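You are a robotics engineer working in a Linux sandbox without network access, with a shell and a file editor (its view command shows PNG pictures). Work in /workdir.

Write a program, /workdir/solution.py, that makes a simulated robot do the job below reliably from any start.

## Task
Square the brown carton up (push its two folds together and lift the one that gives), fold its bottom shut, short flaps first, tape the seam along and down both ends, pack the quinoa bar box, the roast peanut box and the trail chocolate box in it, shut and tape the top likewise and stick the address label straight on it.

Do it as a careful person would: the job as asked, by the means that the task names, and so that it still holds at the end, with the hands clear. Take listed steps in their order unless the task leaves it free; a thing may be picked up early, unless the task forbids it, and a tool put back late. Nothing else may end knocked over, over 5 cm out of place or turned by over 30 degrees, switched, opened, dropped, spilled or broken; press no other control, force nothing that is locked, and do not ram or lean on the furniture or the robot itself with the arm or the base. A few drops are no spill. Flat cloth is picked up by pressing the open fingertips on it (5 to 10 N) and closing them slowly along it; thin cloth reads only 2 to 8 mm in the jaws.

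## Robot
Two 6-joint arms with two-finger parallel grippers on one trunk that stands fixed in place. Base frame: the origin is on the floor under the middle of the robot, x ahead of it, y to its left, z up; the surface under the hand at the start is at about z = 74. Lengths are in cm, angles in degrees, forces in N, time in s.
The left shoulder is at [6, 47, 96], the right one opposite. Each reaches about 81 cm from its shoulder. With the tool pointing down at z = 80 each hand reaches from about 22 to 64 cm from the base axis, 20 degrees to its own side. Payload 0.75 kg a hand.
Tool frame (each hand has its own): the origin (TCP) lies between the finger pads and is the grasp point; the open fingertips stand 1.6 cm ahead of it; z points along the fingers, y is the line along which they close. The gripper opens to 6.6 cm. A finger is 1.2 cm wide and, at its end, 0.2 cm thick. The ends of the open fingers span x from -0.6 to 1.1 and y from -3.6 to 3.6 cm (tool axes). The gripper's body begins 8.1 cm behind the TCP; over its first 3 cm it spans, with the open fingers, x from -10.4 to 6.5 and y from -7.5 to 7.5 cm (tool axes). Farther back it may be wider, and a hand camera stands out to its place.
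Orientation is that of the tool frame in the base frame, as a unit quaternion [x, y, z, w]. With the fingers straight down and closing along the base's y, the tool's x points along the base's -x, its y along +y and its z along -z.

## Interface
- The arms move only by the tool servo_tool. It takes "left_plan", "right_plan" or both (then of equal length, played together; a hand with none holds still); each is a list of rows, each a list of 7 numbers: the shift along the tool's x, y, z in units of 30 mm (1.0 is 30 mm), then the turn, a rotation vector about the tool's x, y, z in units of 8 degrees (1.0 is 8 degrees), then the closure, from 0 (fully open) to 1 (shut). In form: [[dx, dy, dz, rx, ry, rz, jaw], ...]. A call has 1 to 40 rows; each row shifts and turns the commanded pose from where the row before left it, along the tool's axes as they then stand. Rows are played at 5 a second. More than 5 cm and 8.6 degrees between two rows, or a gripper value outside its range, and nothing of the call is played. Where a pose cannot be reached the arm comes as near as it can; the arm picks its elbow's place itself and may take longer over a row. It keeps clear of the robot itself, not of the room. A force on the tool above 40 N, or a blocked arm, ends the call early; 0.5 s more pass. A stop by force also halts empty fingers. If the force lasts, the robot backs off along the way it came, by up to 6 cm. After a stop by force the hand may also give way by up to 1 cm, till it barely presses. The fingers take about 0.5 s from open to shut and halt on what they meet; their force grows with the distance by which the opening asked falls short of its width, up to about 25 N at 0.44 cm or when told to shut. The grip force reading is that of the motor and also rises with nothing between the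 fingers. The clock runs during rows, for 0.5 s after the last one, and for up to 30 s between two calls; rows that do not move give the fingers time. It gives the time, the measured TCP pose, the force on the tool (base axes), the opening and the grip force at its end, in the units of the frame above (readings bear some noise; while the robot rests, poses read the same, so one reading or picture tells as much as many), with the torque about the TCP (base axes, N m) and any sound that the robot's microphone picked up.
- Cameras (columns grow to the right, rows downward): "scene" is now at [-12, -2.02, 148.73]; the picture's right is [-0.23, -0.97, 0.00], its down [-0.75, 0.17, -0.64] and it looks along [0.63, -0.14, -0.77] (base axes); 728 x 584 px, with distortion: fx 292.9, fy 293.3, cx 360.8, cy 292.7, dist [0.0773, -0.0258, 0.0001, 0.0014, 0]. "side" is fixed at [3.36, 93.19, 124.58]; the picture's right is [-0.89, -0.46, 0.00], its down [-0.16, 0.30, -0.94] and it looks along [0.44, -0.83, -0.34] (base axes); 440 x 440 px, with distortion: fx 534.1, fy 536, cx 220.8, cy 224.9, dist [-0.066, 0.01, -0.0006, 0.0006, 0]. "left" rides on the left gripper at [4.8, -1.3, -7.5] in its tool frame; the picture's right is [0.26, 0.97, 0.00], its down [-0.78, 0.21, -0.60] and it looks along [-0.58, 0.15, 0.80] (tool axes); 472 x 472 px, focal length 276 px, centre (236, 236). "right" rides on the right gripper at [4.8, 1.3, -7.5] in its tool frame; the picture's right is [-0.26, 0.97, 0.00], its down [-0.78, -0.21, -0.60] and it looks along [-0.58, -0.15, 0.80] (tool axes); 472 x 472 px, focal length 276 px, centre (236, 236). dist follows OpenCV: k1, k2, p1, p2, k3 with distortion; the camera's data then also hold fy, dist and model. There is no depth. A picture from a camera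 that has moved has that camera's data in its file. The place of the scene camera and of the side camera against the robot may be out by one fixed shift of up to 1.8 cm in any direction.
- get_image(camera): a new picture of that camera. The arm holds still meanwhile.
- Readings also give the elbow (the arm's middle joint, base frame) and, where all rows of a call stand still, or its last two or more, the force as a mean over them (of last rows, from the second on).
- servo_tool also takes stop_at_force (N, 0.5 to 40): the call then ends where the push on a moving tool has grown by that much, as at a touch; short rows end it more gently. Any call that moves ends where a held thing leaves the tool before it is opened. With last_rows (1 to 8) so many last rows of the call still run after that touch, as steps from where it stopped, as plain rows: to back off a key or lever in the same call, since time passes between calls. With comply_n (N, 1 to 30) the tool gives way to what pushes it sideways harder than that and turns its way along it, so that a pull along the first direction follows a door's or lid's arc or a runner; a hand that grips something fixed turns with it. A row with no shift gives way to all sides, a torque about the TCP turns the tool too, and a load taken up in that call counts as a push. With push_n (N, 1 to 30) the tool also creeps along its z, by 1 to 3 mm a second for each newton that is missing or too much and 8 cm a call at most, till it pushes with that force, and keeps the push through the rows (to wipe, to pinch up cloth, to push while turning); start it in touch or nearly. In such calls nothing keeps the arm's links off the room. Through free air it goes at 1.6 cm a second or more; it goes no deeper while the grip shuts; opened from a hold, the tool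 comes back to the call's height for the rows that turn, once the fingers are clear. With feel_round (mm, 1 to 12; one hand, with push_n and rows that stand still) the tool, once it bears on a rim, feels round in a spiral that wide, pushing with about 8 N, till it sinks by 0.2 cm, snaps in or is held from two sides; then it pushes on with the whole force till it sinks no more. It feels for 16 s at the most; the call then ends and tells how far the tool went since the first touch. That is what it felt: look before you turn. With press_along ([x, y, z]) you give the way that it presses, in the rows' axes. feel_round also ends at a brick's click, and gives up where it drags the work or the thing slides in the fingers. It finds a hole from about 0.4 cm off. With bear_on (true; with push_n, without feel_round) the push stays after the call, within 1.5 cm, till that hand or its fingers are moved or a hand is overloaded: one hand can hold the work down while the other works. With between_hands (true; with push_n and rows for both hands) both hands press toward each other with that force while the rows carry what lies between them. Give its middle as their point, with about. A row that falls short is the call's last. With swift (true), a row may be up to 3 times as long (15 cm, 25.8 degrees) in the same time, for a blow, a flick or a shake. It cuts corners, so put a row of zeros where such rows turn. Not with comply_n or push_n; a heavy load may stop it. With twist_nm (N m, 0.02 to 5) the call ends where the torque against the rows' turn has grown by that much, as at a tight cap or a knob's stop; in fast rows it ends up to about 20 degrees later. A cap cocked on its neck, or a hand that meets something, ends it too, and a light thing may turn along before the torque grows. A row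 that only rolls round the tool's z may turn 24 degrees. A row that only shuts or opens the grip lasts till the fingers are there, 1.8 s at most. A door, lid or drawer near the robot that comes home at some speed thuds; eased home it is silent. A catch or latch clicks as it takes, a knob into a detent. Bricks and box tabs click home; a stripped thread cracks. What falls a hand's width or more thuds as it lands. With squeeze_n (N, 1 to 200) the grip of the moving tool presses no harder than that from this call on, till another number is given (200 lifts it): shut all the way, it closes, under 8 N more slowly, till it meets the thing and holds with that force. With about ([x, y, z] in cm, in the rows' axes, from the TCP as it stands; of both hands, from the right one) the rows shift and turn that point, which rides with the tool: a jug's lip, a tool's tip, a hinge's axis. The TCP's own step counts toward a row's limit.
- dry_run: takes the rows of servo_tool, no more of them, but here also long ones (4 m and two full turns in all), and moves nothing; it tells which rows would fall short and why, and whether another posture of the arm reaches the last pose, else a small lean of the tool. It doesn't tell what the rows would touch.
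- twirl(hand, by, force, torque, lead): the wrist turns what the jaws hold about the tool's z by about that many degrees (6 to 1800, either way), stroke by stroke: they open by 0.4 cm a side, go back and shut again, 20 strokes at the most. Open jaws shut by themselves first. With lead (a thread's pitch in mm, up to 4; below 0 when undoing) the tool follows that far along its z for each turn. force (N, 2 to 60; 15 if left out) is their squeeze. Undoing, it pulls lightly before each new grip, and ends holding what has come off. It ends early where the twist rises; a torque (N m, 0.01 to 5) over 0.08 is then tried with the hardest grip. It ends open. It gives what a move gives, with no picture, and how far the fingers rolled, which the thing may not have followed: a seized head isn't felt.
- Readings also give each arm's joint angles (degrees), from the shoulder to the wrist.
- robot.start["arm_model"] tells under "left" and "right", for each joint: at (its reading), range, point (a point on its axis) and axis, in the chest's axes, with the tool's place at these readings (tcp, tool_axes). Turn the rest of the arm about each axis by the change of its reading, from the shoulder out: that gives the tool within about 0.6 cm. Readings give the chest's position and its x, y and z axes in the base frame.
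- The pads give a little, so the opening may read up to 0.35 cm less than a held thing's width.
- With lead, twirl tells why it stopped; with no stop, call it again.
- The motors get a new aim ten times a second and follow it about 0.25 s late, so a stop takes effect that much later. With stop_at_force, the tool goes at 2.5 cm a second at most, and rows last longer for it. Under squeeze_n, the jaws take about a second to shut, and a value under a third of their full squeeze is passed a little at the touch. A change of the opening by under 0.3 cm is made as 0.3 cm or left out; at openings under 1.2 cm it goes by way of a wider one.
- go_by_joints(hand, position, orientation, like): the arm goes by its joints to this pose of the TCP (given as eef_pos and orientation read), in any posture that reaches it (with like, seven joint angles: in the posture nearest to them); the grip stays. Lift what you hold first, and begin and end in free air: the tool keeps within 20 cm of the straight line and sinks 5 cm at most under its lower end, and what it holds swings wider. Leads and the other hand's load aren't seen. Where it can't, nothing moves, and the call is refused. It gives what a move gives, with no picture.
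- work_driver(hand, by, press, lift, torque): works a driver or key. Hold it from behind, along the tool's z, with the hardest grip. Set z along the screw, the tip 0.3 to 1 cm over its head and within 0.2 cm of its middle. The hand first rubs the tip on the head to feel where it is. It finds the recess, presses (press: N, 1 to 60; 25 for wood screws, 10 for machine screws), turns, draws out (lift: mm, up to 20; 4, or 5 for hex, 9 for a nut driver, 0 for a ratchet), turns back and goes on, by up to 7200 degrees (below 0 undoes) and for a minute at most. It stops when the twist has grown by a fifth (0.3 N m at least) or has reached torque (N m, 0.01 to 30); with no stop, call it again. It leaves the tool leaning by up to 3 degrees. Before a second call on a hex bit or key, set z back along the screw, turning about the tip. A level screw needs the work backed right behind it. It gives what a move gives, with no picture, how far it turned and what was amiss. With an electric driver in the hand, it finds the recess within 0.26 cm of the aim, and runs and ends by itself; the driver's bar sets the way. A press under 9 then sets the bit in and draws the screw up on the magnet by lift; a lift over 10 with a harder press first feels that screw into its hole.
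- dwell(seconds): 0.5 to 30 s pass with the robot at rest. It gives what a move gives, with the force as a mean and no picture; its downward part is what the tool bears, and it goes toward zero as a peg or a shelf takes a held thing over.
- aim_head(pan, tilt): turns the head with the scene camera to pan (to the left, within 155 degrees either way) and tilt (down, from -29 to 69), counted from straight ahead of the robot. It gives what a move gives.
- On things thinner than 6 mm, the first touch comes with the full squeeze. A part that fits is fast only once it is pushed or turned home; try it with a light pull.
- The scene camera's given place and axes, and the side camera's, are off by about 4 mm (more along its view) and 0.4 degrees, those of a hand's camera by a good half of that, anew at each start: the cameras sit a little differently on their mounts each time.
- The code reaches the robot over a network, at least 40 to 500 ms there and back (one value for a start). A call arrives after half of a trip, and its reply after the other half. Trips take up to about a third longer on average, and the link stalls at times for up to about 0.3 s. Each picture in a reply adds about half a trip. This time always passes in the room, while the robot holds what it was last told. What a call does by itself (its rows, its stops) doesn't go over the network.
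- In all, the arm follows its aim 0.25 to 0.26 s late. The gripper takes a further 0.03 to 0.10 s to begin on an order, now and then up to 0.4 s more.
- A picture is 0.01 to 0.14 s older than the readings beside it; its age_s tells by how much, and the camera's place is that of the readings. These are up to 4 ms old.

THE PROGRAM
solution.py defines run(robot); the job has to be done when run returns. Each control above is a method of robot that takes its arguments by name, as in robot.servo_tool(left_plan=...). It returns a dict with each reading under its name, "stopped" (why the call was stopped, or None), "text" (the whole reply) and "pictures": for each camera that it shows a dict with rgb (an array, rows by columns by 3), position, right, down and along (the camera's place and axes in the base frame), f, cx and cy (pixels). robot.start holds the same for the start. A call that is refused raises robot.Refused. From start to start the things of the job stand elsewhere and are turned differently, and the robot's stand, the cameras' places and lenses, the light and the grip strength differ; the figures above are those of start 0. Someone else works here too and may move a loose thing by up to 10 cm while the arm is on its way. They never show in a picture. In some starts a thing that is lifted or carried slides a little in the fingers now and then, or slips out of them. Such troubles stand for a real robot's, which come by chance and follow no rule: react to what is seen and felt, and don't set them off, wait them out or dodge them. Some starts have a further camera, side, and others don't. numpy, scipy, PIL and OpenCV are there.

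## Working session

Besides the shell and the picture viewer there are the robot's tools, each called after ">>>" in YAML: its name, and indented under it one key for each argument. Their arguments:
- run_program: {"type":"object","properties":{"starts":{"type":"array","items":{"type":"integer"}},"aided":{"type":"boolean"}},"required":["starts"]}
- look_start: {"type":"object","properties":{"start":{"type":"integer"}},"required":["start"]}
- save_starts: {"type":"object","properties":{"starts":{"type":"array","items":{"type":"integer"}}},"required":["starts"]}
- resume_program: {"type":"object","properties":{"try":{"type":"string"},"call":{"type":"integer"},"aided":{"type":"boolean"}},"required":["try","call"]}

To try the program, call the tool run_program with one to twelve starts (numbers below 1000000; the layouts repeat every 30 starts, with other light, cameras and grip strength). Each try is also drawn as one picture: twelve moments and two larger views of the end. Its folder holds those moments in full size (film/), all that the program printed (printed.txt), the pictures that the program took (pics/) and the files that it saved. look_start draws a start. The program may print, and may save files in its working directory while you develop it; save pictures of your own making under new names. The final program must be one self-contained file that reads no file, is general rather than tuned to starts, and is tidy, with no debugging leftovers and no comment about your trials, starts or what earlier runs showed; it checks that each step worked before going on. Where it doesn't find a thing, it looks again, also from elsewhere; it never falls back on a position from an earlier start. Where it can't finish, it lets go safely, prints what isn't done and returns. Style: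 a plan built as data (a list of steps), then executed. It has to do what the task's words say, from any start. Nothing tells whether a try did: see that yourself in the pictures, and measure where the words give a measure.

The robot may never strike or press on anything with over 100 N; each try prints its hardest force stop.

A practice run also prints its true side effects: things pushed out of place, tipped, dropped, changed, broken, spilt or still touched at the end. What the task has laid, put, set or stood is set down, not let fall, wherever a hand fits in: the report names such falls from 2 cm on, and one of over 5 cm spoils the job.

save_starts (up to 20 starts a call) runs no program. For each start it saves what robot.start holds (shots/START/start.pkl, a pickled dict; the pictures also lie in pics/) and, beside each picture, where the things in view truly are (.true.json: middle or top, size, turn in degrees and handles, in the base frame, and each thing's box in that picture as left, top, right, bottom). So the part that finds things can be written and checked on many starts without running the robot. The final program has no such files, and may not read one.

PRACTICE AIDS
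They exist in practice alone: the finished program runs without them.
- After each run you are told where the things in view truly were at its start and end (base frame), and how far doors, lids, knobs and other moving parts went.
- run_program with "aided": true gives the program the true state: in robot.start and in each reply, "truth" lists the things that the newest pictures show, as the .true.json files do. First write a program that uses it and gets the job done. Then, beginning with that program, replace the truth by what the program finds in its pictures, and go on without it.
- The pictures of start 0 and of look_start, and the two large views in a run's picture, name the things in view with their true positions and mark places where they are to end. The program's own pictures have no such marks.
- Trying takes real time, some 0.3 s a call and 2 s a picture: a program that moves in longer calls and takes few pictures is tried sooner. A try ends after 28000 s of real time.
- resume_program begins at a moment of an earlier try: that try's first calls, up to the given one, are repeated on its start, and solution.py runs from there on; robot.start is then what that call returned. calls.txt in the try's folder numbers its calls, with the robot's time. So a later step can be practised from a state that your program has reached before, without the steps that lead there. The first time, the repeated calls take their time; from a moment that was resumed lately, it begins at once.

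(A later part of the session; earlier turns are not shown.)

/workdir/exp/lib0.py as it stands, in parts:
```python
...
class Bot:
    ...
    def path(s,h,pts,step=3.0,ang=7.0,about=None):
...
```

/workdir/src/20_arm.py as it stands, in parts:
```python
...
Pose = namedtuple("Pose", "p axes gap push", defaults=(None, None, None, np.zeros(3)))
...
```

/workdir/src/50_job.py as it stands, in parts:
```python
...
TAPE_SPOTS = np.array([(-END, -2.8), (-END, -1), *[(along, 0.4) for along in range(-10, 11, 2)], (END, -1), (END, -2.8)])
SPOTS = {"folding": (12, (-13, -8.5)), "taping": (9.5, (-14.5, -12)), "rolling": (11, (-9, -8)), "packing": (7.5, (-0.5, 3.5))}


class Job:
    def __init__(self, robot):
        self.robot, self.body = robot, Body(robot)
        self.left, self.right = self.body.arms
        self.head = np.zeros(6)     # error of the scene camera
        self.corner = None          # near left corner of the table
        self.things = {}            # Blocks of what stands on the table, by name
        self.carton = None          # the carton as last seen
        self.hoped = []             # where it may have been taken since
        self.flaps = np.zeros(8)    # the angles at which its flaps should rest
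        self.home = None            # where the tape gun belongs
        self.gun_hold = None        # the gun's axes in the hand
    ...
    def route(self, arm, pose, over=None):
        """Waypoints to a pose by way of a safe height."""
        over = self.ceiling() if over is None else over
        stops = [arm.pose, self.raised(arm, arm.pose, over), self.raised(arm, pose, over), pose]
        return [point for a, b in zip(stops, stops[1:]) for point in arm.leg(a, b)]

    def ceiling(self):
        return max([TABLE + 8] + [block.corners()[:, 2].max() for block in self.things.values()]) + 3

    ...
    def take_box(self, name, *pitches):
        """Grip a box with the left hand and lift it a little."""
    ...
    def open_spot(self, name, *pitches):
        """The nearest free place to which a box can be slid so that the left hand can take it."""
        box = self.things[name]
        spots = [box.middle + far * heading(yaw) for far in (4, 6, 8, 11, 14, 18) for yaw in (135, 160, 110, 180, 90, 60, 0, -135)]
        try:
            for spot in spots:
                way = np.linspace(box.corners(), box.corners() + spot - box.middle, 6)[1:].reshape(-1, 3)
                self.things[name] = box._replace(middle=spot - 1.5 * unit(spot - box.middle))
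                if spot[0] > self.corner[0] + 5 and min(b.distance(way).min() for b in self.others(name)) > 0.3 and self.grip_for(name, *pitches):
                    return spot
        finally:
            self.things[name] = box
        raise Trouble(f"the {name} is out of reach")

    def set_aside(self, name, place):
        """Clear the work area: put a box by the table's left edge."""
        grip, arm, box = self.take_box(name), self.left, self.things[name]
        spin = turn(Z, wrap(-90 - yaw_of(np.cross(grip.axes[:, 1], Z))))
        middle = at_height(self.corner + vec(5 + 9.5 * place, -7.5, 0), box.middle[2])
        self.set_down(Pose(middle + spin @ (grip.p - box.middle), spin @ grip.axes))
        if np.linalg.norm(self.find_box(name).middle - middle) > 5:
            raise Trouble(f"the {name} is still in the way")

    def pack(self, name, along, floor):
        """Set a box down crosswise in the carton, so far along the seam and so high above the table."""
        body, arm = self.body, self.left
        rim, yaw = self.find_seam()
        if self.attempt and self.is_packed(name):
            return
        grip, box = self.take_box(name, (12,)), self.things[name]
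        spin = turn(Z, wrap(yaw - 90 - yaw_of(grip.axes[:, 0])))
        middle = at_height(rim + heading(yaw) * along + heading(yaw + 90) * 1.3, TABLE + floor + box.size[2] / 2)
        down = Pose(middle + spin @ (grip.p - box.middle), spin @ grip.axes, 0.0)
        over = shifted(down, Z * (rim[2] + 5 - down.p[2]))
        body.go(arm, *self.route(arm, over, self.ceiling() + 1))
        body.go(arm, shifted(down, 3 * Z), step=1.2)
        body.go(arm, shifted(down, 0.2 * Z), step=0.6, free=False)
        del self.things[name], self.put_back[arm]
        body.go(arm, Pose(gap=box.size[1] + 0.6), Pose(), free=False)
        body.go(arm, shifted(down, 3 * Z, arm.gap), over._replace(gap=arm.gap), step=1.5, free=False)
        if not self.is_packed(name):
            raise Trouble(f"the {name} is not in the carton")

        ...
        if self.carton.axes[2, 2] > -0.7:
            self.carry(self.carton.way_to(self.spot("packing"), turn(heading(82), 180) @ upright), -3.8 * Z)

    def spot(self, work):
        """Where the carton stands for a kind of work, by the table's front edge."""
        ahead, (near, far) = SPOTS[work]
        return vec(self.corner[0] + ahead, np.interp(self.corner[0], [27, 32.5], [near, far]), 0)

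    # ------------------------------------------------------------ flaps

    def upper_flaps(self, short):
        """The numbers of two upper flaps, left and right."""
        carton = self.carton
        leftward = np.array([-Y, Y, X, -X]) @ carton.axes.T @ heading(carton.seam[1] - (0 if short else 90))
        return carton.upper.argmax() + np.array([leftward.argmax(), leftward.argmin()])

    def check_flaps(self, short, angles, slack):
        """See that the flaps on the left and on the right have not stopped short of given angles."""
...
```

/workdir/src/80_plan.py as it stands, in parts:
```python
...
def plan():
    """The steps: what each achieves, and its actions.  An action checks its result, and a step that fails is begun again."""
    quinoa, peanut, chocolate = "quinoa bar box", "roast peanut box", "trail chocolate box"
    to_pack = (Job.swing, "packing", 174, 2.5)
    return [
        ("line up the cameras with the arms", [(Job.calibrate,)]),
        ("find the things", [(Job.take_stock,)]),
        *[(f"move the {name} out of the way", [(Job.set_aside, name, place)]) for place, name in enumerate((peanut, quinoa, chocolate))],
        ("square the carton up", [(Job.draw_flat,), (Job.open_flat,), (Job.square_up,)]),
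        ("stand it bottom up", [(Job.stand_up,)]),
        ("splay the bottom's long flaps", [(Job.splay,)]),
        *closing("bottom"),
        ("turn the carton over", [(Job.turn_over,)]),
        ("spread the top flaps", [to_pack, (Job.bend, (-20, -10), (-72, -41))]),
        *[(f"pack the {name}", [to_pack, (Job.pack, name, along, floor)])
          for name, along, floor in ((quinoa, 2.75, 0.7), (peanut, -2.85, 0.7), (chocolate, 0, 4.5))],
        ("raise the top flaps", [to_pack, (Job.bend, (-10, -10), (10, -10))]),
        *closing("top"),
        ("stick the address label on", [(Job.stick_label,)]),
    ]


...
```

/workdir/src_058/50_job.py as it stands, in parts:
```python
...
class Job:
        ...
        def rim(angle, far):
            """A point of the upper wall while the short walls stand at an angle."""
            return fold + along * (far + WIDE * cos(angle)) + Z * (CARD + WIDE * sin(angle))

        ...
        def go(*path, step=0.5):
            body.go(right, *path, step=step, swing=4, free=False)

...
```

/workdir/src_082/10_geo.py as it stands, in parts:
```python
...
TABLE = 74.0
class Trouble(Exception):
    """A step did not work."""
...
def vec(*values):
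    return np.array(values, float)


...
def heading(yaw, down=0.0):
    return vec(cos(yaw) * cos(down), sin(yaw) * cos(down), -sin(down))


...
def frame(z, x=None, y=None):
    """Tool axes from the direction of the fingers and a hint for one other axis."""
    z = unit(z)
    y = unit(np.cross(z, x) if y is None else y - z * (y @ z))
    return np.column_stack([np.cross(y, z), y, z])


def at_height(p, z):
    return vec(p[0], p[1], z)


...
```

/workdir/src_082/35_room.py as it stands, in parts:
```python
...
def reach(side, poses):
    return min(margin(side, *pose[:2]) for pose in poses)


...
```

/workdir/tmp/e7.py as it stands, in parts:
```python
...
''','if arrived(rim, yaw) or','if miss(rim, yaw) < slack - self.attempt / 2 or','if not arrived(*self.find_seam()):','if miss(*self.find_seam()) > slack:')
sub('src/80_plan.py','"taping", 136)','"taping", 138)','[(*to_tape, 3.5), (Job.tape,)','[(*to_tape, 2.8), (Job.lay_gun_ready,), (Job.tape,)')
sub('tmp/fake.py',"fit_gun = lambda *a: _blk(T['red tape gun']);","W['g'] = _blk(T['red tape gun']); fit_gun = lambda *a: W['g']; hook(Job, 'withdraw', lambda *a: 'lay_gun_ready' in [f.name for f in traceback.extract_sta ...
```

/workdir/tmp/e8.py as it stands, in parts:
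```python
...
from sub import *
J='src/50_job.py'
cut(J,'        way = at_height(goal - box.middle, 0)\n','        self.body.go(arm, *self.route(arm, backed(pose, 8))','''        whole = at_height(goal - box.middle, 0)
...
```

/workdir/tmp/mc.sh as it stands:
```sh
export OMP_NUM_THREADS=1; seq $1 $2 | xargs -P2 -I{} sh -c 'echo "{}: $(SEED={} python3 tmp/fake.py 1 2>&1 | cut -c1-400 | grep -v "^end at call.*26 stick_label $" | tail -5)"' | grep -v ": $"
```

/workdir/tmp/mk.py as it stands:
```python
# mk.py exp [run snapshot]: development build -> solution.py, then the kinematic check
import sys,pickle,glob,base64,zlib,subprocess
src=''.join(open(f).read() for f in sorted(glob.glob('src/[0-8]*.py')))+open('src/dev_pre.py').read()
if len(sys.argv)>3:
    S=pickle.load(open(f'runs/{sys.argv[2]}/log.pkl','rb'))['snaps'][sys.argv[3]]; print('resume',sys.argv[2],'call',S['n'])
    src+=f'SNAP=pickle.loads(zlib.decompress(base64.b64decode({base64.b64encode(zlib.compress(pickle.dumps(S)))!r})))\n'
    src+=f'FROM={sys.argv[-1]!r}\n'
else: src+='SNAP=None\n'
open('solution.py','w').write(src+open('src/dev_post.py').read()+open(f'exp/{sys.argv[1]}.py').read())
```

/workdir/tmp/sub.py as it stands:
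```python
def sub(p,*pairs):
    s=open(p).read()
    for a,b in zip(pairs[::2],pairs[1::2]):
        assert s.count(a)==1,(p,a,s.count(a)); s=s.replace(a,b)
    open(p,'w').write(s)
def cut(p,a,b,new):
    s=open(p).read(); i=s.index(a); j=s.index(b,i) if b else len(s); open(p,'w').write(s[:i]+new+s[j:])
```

```bash
cd /workdir && cat > tmp/e9.py <<'E'
import sys; sys.path.insert(0,'tmp')
from sub import *
J='src/50_job.py'
cut(J,'SPOTS = {','\n\n\nclass Job','''
# Where the carton stands for each kind of work: how far in from the table's edge, and its y, for a near and for a far table.
SPOTS = {"folding": ((12, 12), (-13, -8.5)), "taping": ((9.5, 9.5), (-14.5, -12)),
         "rolling": ((11, 11), (-9, -8)), "packing": ((7.5, 6.5), (-1.5, 2.5))}''')
cut(J,'        """Where the carton stands for a kind of work, by','\n    # ------------------------------------------------------------ flaps','''        ahead, y = (np.interp(self.corner[0], [27, 32.5], pair) for pair in SPOTS[work])
        return vec(self.corner[0] + ahead, min(y, self.corner[1] - 25.2), 0)
''')
sub(J,'vec(5 + 9.5 * place, -7.5, 0)','vec(5 + 9.5 * place, -5 - place ** 2 / 2 * (place > 1), 0)'.replace('-5 - place ** 2 / 2 * (place > 1)','-inset'),
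'def set_aside(self, name, place):','def set_aside(self, name, ahead, inset):','vec(5 + 9.5 * place, -inset, 0)','vec(ahead, -inset, 0)',
'''                if spot[0] > self.corner[0] + 5 and min(''','''                safe = spot[0] > self.corner[0] + 4.5 and spot[1] < self.corner[1] - 4.5
                if safe and min(''')
sub('src/80_plan.py','''[(Job.set_aside, name, place)]) for place, name in enumerate((peanut, quinoa, chocolate))],''','''[(Job.set_aside, name, ahead, inset)])
          for name, ahead, inset in ((peanut, 5, 5), (quinoa, 14.5, 5), (chocolate, 24, 6))],''')
cut(J,'''        grip, box = self.take_box(name, (12,)), self.things[name]
''','''        body.go(arm, *self.route(arm, over, self.ceiling() + 1))''','''        place = at_height(rim + heading(yaw) * along + heading(yaw + 90) * 1.3, TABLE + floor)
        over = Pose(at_height(place, rim[2] + 4), frame(heading(yaw + 90, 78), y=heading(yaw + 180)), 0.0)
        if reach("left", [over]) < 0:
            raise Trouble("the carton stands too far from the left hand")
        self.take_box(name, (12,))
        box = self.things[name]
        down = over._replace(p=place + Z * box.size[2])
''')
E
python3 tmp/e9.py; grep -n -A22 "def pack" src/50_job.py; time sh tmp/mc.sh 30 59
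```

```text
279:    def pack(self, name, along, floor):
280-        """Set a box down crosswise in the carton, so far along the seam and so high above the table."""
281-        body, arm = self.body, self.left
282-        rim, yaw = self.find_seam()
283-        if self.attempt and self.is_packed(name):
284-            return
285-        place = at_height(rim + heading(yaw) * along + heading(yaw + 90) * 1.3, TABLE + floor)
286-        over = Pose(at_height(place, rim[2] + 4), frame(heading(yaw + 90, 78), y=heading(yaw + 180)), 0.0)
287-        if reach("left", [over]) < 0:
288-            raise Trouble("the carton stands too far from the left hand")
289-        self.take_box(name, (12,))
290-        box = self.things[name]
291-        down = over._replace(p=place + Z * box.size[2])
292-        body.go(arm, *self.route(arm, over, self.ceiling() + 1))
293-        body.go(arm, shifted(down, 3 * Z), step=1.2)
294-        body.go(arm, shifted(down, 0.2 * Z), step=0.6, free=False)
295-        del self.things[name], self.put_back[arm]
296-        body.go(arm, Pose(gap=box.size[1] + 0.6), Pose(), free=False)
297-        body.go(arm, shifted(down, 3 * Z, arm.gap), over._replace(gap=arm.gap), step=1.5, free=False)
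298-        if not self.is_packed(name):
299-            raise Trouble(f"the {name} is not in the carton")
300-
301-    def is_packed(self, name):
31: #92 4 set_aside TROUBLE the right arm cannot reach that far
GAVE UP move the trail chocolate box out of the way the right arm cannot reach that far
end at call 97 4 set_aside 
[33.1 24.9 74. ] (array([ 52.9, -37.2,  74.6]), 98, (array([ 54.3, -71.9,  76.9]), np.float64(12.801484351614633)), (array([55. , -3.6, 75.5]), -100.54848055002365)) 'slide_box', ''), ('go', ''), ('move', '')] L lag[0. 0. 0.] F[-1. -0.  0.] R lag[0. 0. 0.] F[0. 0. 0.]
37: SLIDE roast peanut box (array([37.8, 20.7, 76. ]), -90) [41.8 20.7 76. ] Block(middle=array([40.3,  0. , 82.9]), yaw=-9.404095069258492, size=array([22.9, 21.8, 17.9])) (array([67.3, -6.1, 77.8]), -21.608771529554957)
40: SLIDE roast peanut box (array([37.8, 20.8, 76. ]), -90) [45.8 20.8 76. ] Block(middle=array([40.6,  0.6, 82.9]), yaw=-5.288432217026276, size=array([23.9, 21.8, 17.9])) (array([63.6, -5.5, 77.8]), -25.750080332718753)
44: end at call 519 26 stick_label {('14 turn_over', 'right', 'platform'): 0.8}
real	2m8.494s
user	3m53.222s
sys	0m2.018s
```

```bash
cd /workdir && ls && wc -l src/*.py && python3 tmp/mk.py diag && wc -l solution.py
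```

```text
exp
pics
runs
shots
solution.py
src
src_058
src_067
src_068
src_069
src_073
src_078
src_082
start0
tmp
  130 src/10_geo.py
  151 src/20_arm.py
  100 src/30_cal.py
  132 src/35_room.py
   54 src/37_poses.py
  257 src/40_see.py
  774 src/50_job.py
  122 src/60_tape.py
   65 src/80_plan.py
   70 src/dev_post.py
   21 src/dev_pre.py
 1876 total
1880 solution.py
```

```bash
cd /workdir && cat src/10_geo.py src/20_arm.py src/30_cal.py
```

```text
"""Make up, pack, tape and label a carton with two arms.

Lengths are in cm and angles in degrees, in the base frame.  The job is the list of steps in plan().
"""
from collections import namedtuple
from contextlib import suppress
from functools import partial
from itertools import product

import cv2
import numpy as np
from scipy.optimize import least_squares, minimize
from scipy.spatial.transform import Rotation

X, Y, Z = np.eye(3)
TABLE = 74.0


class Trouble(Exception):
    """A step did not work."""


# ---------------------------------------------------------------- geometry

def vec(*values):
    return np.array(values, float)


def unit(v):
    return v / np.linalg.norm(v, axis=-1, keepdims=True)


def sin(angle):
    return np.sin(np.radians(angle))


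def cos(angle):
    return np.cos(np.radians(angle))


def wrap(angle, period=360):
    return (angle + period / 2) % period - period / 2


def turn(axis, angle=1.0):
    """Rotation about a unit axis by an angle, or by a rotation vector."""
    return cv2.Rodrigues(np.radians(np.asarray(axis, float) * angle))[0]


def turn_of(matrix):
    return np.degrees(Rotation.from_matrix(matrix).as_rotvec())


def heading(yaw, down=0.0):
    return vec(cos(yaw) * cos(down), sin(yaw) * cos(down), -sin(down))


def yaw_of(v):
    return float(np.degrees(np.arctan2(v[1], v[0])))


def frame(z, x=None, y=None):
    """Tool axes from the direction of the fingers and a hint for one other axis."""
    z = unit(z)
    y = unit(np.cross(z, x) if y is None else y - z * (y @ z))
    return np.column_stack([np.cross(y, z), y, z])


def at_height(p, z):
    return vec(p[0], p[1], z)


# ---------------------------------------------------------------- arm model

SHOULDER = vec(6, -47, 96)
UPPER, UPPER_BEND, FORE, HAND = np.hypot(5.955, 30), np.degrees(np.arctan2(5.955, 30)), 30.0, 19.97
LOWEST, HIGHEST = vec(-170, -100, 24, -165, 8, -168), vec(170, 67, 172, 165, 121, 168)
FLANGE = np.array([[0, 0, 1.0], [0, 1, 0], [-1, 0, 0]])
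MIRROR = {"left": np.diag([1.0, -1, 1]), "right": np.eye(3)}
FRICTION = vec(0.09, 0.73, 0.49, 0.22, 0.23, 0.2)      # degrees by which each joint trails its aim
SAG = vec(0, 0.023, 0.0143, 0.059, 0.03, 0)            # degrees per cm of the hand's lever
GIVE = vec(7.2, 2.2, 2.6, 5, 2, 30) / 1000             # degrees per N cm
STRAIN = vec(3, 1.5, 1.5, 0, 0, 0)                     # most degrees of wind-up against a lag
OPEN = 6.6
TIP = 1.6                                              # fingertips ahead of the tool centre


def linkage(q):
    """Tool pose, joint axes and joint places of the right arm."""
    waist = turn(Z, q[0])
    elbow = SHOULDER + waist @ turn(Y, q[1] + UPPER_BEND) @ Z * UPPER
    fore = waist @ turn(Y, q[1] + q[2] - 90)
    wrist = elbow + fore @ X * FORE
    rolled = fore @ turn(X, q[3])
    bent = rolled @ turn(Y, q[4])
    axes = bent @ turn(X, q[5]) @ FLANGE
    return (wrist + axes[:, 2] * HAND, axes, np.array([Z, waist @ Y, waist @ Y, fore @ X, rolled @ Y, bent @ X]),
            np.array([SHOULDER, SHOULDER, elbow, wrist, wrist, wrist]))


def forward(side, q):
    p, axes = linkage(q)[:2]
    return MIRROR[side] @ p, MIRROR[side] @ axes @ MIRROR[side]


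def inverse(side, p, axes):
    """Joint angles for a tool pose, with the elbow up and the wrist bent down."""
    p, axes = MIRROR[side] @ p, MIRROR[side] @ axes @ MIRROR[side]
    wrist = p - axes[:, 2] * HAND - SHOULDER
    span = min(np.linalg.norm(wrist), UPPER + FORE - 1e-6)
    lean = np.arctan2(np.hypot(wrist[0], wrist[1]), wrist[2])
    lean -= np.arccos((UPPER ** 2 + span ** 2 - FORE ** 2) / (2 * UPPER * span))
    bend = np.pi - np.arccos((UPPER ** 2 + FORE ** 2 - span ** 2) / (2 * UPPER * FORE))
    q = vec(yaw_of(wrist), np.degrees(lean) - UPPER_BEND, np.degrees(bend) + UPPER_BEND)
    w = (turn(Z, q[0]) @ turn(Y, q[1] + q[2] - 90)).T @ axes @ FLANGE.T
    return np.r_[q, np.degrees([np.arctan2(w[1, 0], -w[2, 0]), np.arccos(np.clip(w[0, 0], -1, 1)),
                                np.arctan2(w[0, 1], w[0, 2])])]


def margin(side, p, axes):
    """Degrees left to the nearest joint limit; negative where the pose is out of reach."""
    q = inverse(side, p, axes)
    return float(min((q - LOWEST).min(), (HIGHEST - q).min()))


def sag(q):
    """How far the joints yield to the weight of the hand."""
    p, axes, spindles, places = linkage(q)
    return SAG * (np.cross(p - 12 * axes[:, 2] - places, -Z) * spindles).sum(1)


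# A waypoint: tool centre, tool axes, opening (None keeps each as it is) and the force to bear with.
Pose = namedtuple("Pose", "p axes gap push", defaults=(None, None, None, np.zeros(3)))


def tip_pose(tip, axes, gap=None, push=np.zeros(3)):
    return Pose(tip - axes[:, 2] * TIP, axes, gap, push)


class Arm:
    """One arm in true coordinates; zero errors, friction and sag are allowed for in what it is told."""

    def __init__(self, side, reading):
        self.side = side
        self.zero = np.zeros(6)         # true minus read joint angles
        self.mount = np.zeros(6)        # shift and turn of the hand camera on its mount
        self.drift = np.zeros(6)        # direction in which each joint last moved
        self.lever = Z * TIP            # where a push acts, in the tool's axes
        self.read(reading)
        self.gap = OPEN if self.opening > OPEN - 0.4 else 0.0
        self.settle()

    def read(self, reading):
        self.q = np.delete(reading[self.side + "_joint angles"], 2)
        self.opening = reading[self.side + "_opening"]
        self.force = np.array(reading[self.side + "_force"])

    @property
    def pose(self):
        return Pose(*forward(self.side, self.q + self.zero), self.gap)

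    @property
    def tip(self):
        return self.pose.p + self.pose.axes[:, 2] * TIP

    @property
    def lag(self):
        """How far the point where the tool bears is held back from its goal."""
        return self.goal.p - self.pose.p + (self.goal.axes - self.pose.axes) @ self.lever

    def aim_for(self, q):
        return forward(self.side, q + FRICTION * self.drift - sag(q))

    def settle(self):
        """Take the present pose as the goal; true while nothing but a carried load acts on the tool."""
        self.goal, self.aim, self.strain = self.pose, self.aim_for(self.q), np.zeros(6)

    def joints_for(self, pose):
        """Joint angles of a pose, wound up so far that the soft joints bear its push."""
        q = inverse(self.side, pose.p, pose.axes)
        spindles, places = linkage(q)[2:]
        point, push = MIRROR[self.side] @ (pose.p + pose.axes @ self.lever), MIRROR[self.side] @ pose.push
        return q + self.strain + GIVE * (np.cross(point - places, push) * spindles).sum(1)

    def stiffen(self, normal=None):
        """Wind the joints up by what they lag, against a force that was not foreseen; not along a given normal."""
        q = inverse(self.side, *self.goal[:2])
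        if normal is None:
            self.strain = np.clip(self.strain + 0.8 * (q - self.q - self.zero) * (STRAIN > 0), -STRAIN, STRAIN)
        else:
            short = inverse(self.side, self.goal.p + self.lag - normal * (self.lag @ normal), self.goal.axes) - q
            self.strain = np.clip(self.strain + 0.7 * short, -STRAIN[0], STRAIN[0])

    def row(self, pose):
        q = self.joints_for(pose)
        self.drift = np.clip(self.drift + (q - self.joints_for(self.goal)) / 0.15, -1, 1)
        (p0, axes0), (p1, axes1) = self.aim, self.aim_for(q - self.zero)
        self.goal, self.aim, self.gap = pose, (p1, axes1), pose.gap
        return [*map(float, axes0.T @ (p1 - p0) / 3), *map(float, turn_of(axes0.T @ axes1) / 8), 1 - pose.gap / OPEN]

    def through(self, *stops):
        """Waypoints that take the joints evenly from one set of angles to the next."""
        stops = [inverse(self.side, *self.pose[:2]), *stops]
        return [Pose(*forward(self.side, q)) for a, b in zip(stops, stops[1:])
                for q in np.linspace(a, b, int(abs(b - a).max() / 6) + 2)[1:]]

    def leg(self, start, end):
        """Waypoints between two poses: on a straight line if the joints can follow it, else joint by joint."""
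        q0, q1 = inverse(self.side, *start[:2]), inverse(self.side, *end[:2])
        count = int(max(abs(q1 - q0).max() / 12, np.linalg.norm(end.p - start.p) / 6)) + 2
        shares, spin = np.linspace(0, 1, count + 1), turn_of(start.axes.T @ end.axes)
        curved = [Pose(*forward(self.side, q0 + (q1 - q0) * t), end.gap) for t in shares]
        straight = [Pose(start.p + (end.p - start.p) * t, start.axes @ turn(spin, t) if np.linalg.norm(spin) < 20 else pose.axes, end.gap)
                    for t, pose in zip(shares, curved)]
        joints = np.array([inverse(self.side, *pose[:2]) for pose in straight])
        fits = reach(self.side, straight) > min(reach(self.side, [start, end]) - 1, 0) and abs(np.diff(joints, axis=0)).max() < 30
        return (straight if fits else curved)[1:-1] + [end]


class Body:
    """Moves one or both arms through waypoints."""

    def __init__(self, robot):
        self.robot, self.sounds, self.stirred = robot, "", True
        self.left, self.right = self.arms = Arm("left", robot.start), Arm("right", robot.start)

    def move(self, paths, step=3.0, swing=6.0, free=True, **options):
        """Play {arm: waypoints} in step with each other.  Give free=False for a move that begins in contact."""
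        for arm in paths:
            if free:
                arm.settle()
        tracks = {arm: [arm.goal] for arm in paths}
        for k in range(max(map(len, paths.values()))):
            legs = {}
            for arm, path in paths.items():
                a, b = tracks[arm][-1], path[min(k, len(path) - 1)]
                b = Pose(*(old if new is None else new for old, new in zip(a, b)))
                legs[arm] = a, b, turn_of(a.axes.T @ b.axes)
            count = int(max(max(np.linalg.norm(b.p - a.p) / step, np.linalg.norm(w) / swing,
                                np.linalg.norm(b.push - a.push) / 3) for a, b, w in legs.values()) + 0.95) or 1
            for arm, (a, b, w) in legs.items():
                tracks[arm] += [Pose(a.p + (b.p - a.p) * t, a.axes @ turn(w, t), b.gap, a.push + (b.push - a.push) * t)
                                for t in np.arange(1, count + 1) / count]
        for arm, track in tracks.items():
            if reach(arm.side, track) < min(reach(arm.side, [arm.pose, arm.goal]) - 1, -2.5):
                raise Trouble(f"the {arm.side} arm cannot reach that far")
        for k in range(1, len(next(iter(tracks.values()))), 40):
            plans = {arm.side + "_plan": [arm.row(pose) for pose in track[k:k + 40]] for arm, track in tracks.items()}
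            reply = self.note(self.robot.servo_tool(**plans, **options))
            if reply["stopped"]:
                for arm in paths:
                    arm.settle()
                raise Trouble("the move was stopped: " + reply["stopped"])

    def insist(self, paths, normal=None, **options):
        """Play waypoints one by one, each time making up for the lag so far."""
        for stage in zip(*paths.values()):
            self.move({arm: [pose] for arm, pose in zip(paths, stage)}, free=False, **options)
            for arm in paths:
                arm.stiffen(normal)

    def relax(self):
        for arm in self.arms:
            arm.strain = np.zeros(6)

    def go(self, arm, *path, **options):
        self.move({arm: path}, **options)

    def fly(self, goals):
        """Take {arm: pose} through free air."""
        self.move({arm: arm.leg(arm.pose, pose) for arm, pose in goals.items()})

    def wait(self, seconds):
        self.note(self.robot.dwell(seconds=seconds))

    def note(self, reply):
        for arm in self.arms:
            arm.read(reply)
        self.sounds, self.stirred = self.sounds + str(reply.get("heard") or ""), True
        return reply


# ---------------------------------------------------------------- cameras

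class View:
    """A picture with its camera's pose."""

    def __init__(self, picture, arm=None):
        self.rgb, self.arm, self.q = picture["rgb"], arm, None if arm is None else arm.q
        self.matrix = np.array([[picture["f"], 0, picture["cx"] - 0.5],
                                [0, picture.get("fy", picture["f"]), picture["cy"] - 0.5], [0, 0, 1]])
        self.dist = np.array(picture.get("dist", [0] * 5), float)
        axes = np.column_stack([picture[k] for k in ("right", "down", "along")])
        self.given = np.array(picture["position"], float), Rotation.from_matrix(axes).as_matrix()
        self.origin, self.axes = self.given

    def correct(self, mount, zero=None):
        """Set the true pose from the errors of the camera's mount and of the joints that carry it."""
        origin, axes = self.given
        origin, axes = origin + axes @ mount[:3], axes @ turn(mount[3:])
        if self.arm is not None:
            (p0, axes0), (p1, axes1) = forward(self.arm.side, self.q), forward(self.arm.side, self.q + zero)
            origin, axes = p1 + axes1 @ axes0.T @ (origin - p0), axes1 @ axes0.T @ axes
        self.origin, self.axes = origin, axes
        return self

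    def project(self, points):
        local = (np.asarray(points, float) - self.origin) @ self.axes
        x, y = np.moveaxis(local[..., :2] / np.maximum(local[..., 2:], 0.3), -1, 0).clip(-2.0, 2.0)
        k1, k2, p1, p2, _ = self.dist
        r = np.minimum(x * x + y * y, 2.6)
        gain = 1 + k1 * r + k2 * r * r
        bent = np.stack([x * gain + 2 * p1 * x * y + p2 * (r + 2 * x * x),
                         y * gain + 2 * p2 * x * y + p1 * (r + 2 * y * y)], -1)
        return bent * np.diag(self.matrix)[:2] + self.matrix[:2, 2]

    def holds(self, points):
        pixels = self.project(points)
        return (pixels > 2).all(-1) & (pixels < np.subtract(self.rgb.shape[1::-1], 3)).all(-1)

    def sights(self, pixels):
        """Unit rays through pixels, in the camera's axes."""
        flat = cv2.undistortPoints(np.asarray(pixels, float).reshape(-1, 1, 2), self.matrix, self.dist)[:, 0]
        return unit(np.c_[flat, np.ones(len(flat))])

    def on_plane(self, pixels, z):
        rays = self.sights(pixels) @ self.axes.T
        return self.origin + rays * (z - self.origin[2]) / rays[:, 2:]


def match_views(views):
    """Pairs of rays from two views that see the same spot: view numbers and rays in camera axes."""
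    sift, matcher, found, pairs = cv2.SIFT_create(2000, contrastThreshold=0.015), cv2.BFMatcher(), [], []
    for view in views:
        spots, looks = sift.detectAndCompute(cv2.cvtColor(view.rgb, cv2.COLOR_RGB2GRAY), None)
        found.append((view.sights([np.subtract(spot.pt, 0.25) for spot in spots]), looks))
    for i, j in zip(*np.triu_indices(len(views), 1)):
        best = matcher.knnMatch(found[i][1], found[j][1], k=2)
        good = np.array([(m.queryIdx, m.trainIdx) for m, n in best if m.distance < 0.75 * n.distance], int)
        if len(good) < 12:
            continue
        a, b = found[i][0][good[:, 0]], found[j][0][good[:, 1]]
        plane = unit(np.cross(views[j].origin - views[i].origin, a @ views[i].axes.T))
        keep = (abs((plane * (b @ views[j].axes.T)).sum(1)) < 0.16) & (np.linalg.norm(a - b, axis=1) > 0.02)
        a, b = a[keep], b[keep]
        if len(a) < 12:
            continue
        keep = cv2.findEssentialMat(a[:, :2] / a[:, 2:], b[:, :2] / b[:, 2:], np.eye(3), cv2.RANSAC, 0.999, 0.004)[1]
        if keep is not None and keep.sum() >= 10:
            keep = np.flatnonzero(keep)
            keep = keep[::len(keep) // 100 + 1]
            pairs.append(np.c_[np.tile([i, j], (len(keep), 1)), a[keep], b[keep]])
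    if not pairs:
        raise Trouble("the cameras see nothing in common")
    pairs = np.vstack(pairs)
    return pairs[:, 0].astype(int), pairs[:, 1].astype(int), pairs[:, 2:5], pairs[:, 5:]


def solve_errors(views):
    """Joint zeros and camera mounts that make all views agree: rows for left, right and the scene camera."""
    first, second, a, b = match_views(views)
    joints, mount = [0.6, 0.6, 0.6, 2.0, 2.0, 2.0], [0.2, 0.2, 0.35, 0.2, 0.2, 0.2]
    spread = np.array([mount + joints, mount + joints, [1.2, 1.2, 1.2, 0.4, 0.4, 0.4] + [1e-6] * 6])

    def misses(x):
        errors = x.reshape(3, 12) * spread
        for view in views:
            row = errors[2 if view.arm is None else int(view.arm.side == "right")]
            view.correct(row[:6], row[6:])
        origins, axes = np.array([v.origin for v in views]), np.array([v.axes for v in views])
        base = unit(origins[second] - origins[first])
        u, v = np.einsum("kij,kj->ki", axes[first], a), np.einsum("kij,kj->ki", axes[second], b)
        nu, nv = np.cross(base, u), np.cross(base, v)
        return 280 * (nu * v).sum(1) / np.sqrt((nu * nu).sum(1) + (nv * nv).sum(1) + 1e-4)

    x = np.zeros(36)
    for scale in (20, 6, 2, 0.8, 0.5):
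        weight = 0.6 / (1 + (misses(x) / scale) ** 2)
        x = least_squares(lambda y: np.r_[misses(y) * weight, y], x, max_nfev=4).x
    return x.reshape(3, 12) * spread, int((abs(misses(x)) < 0.7).sum()), len(a)
```

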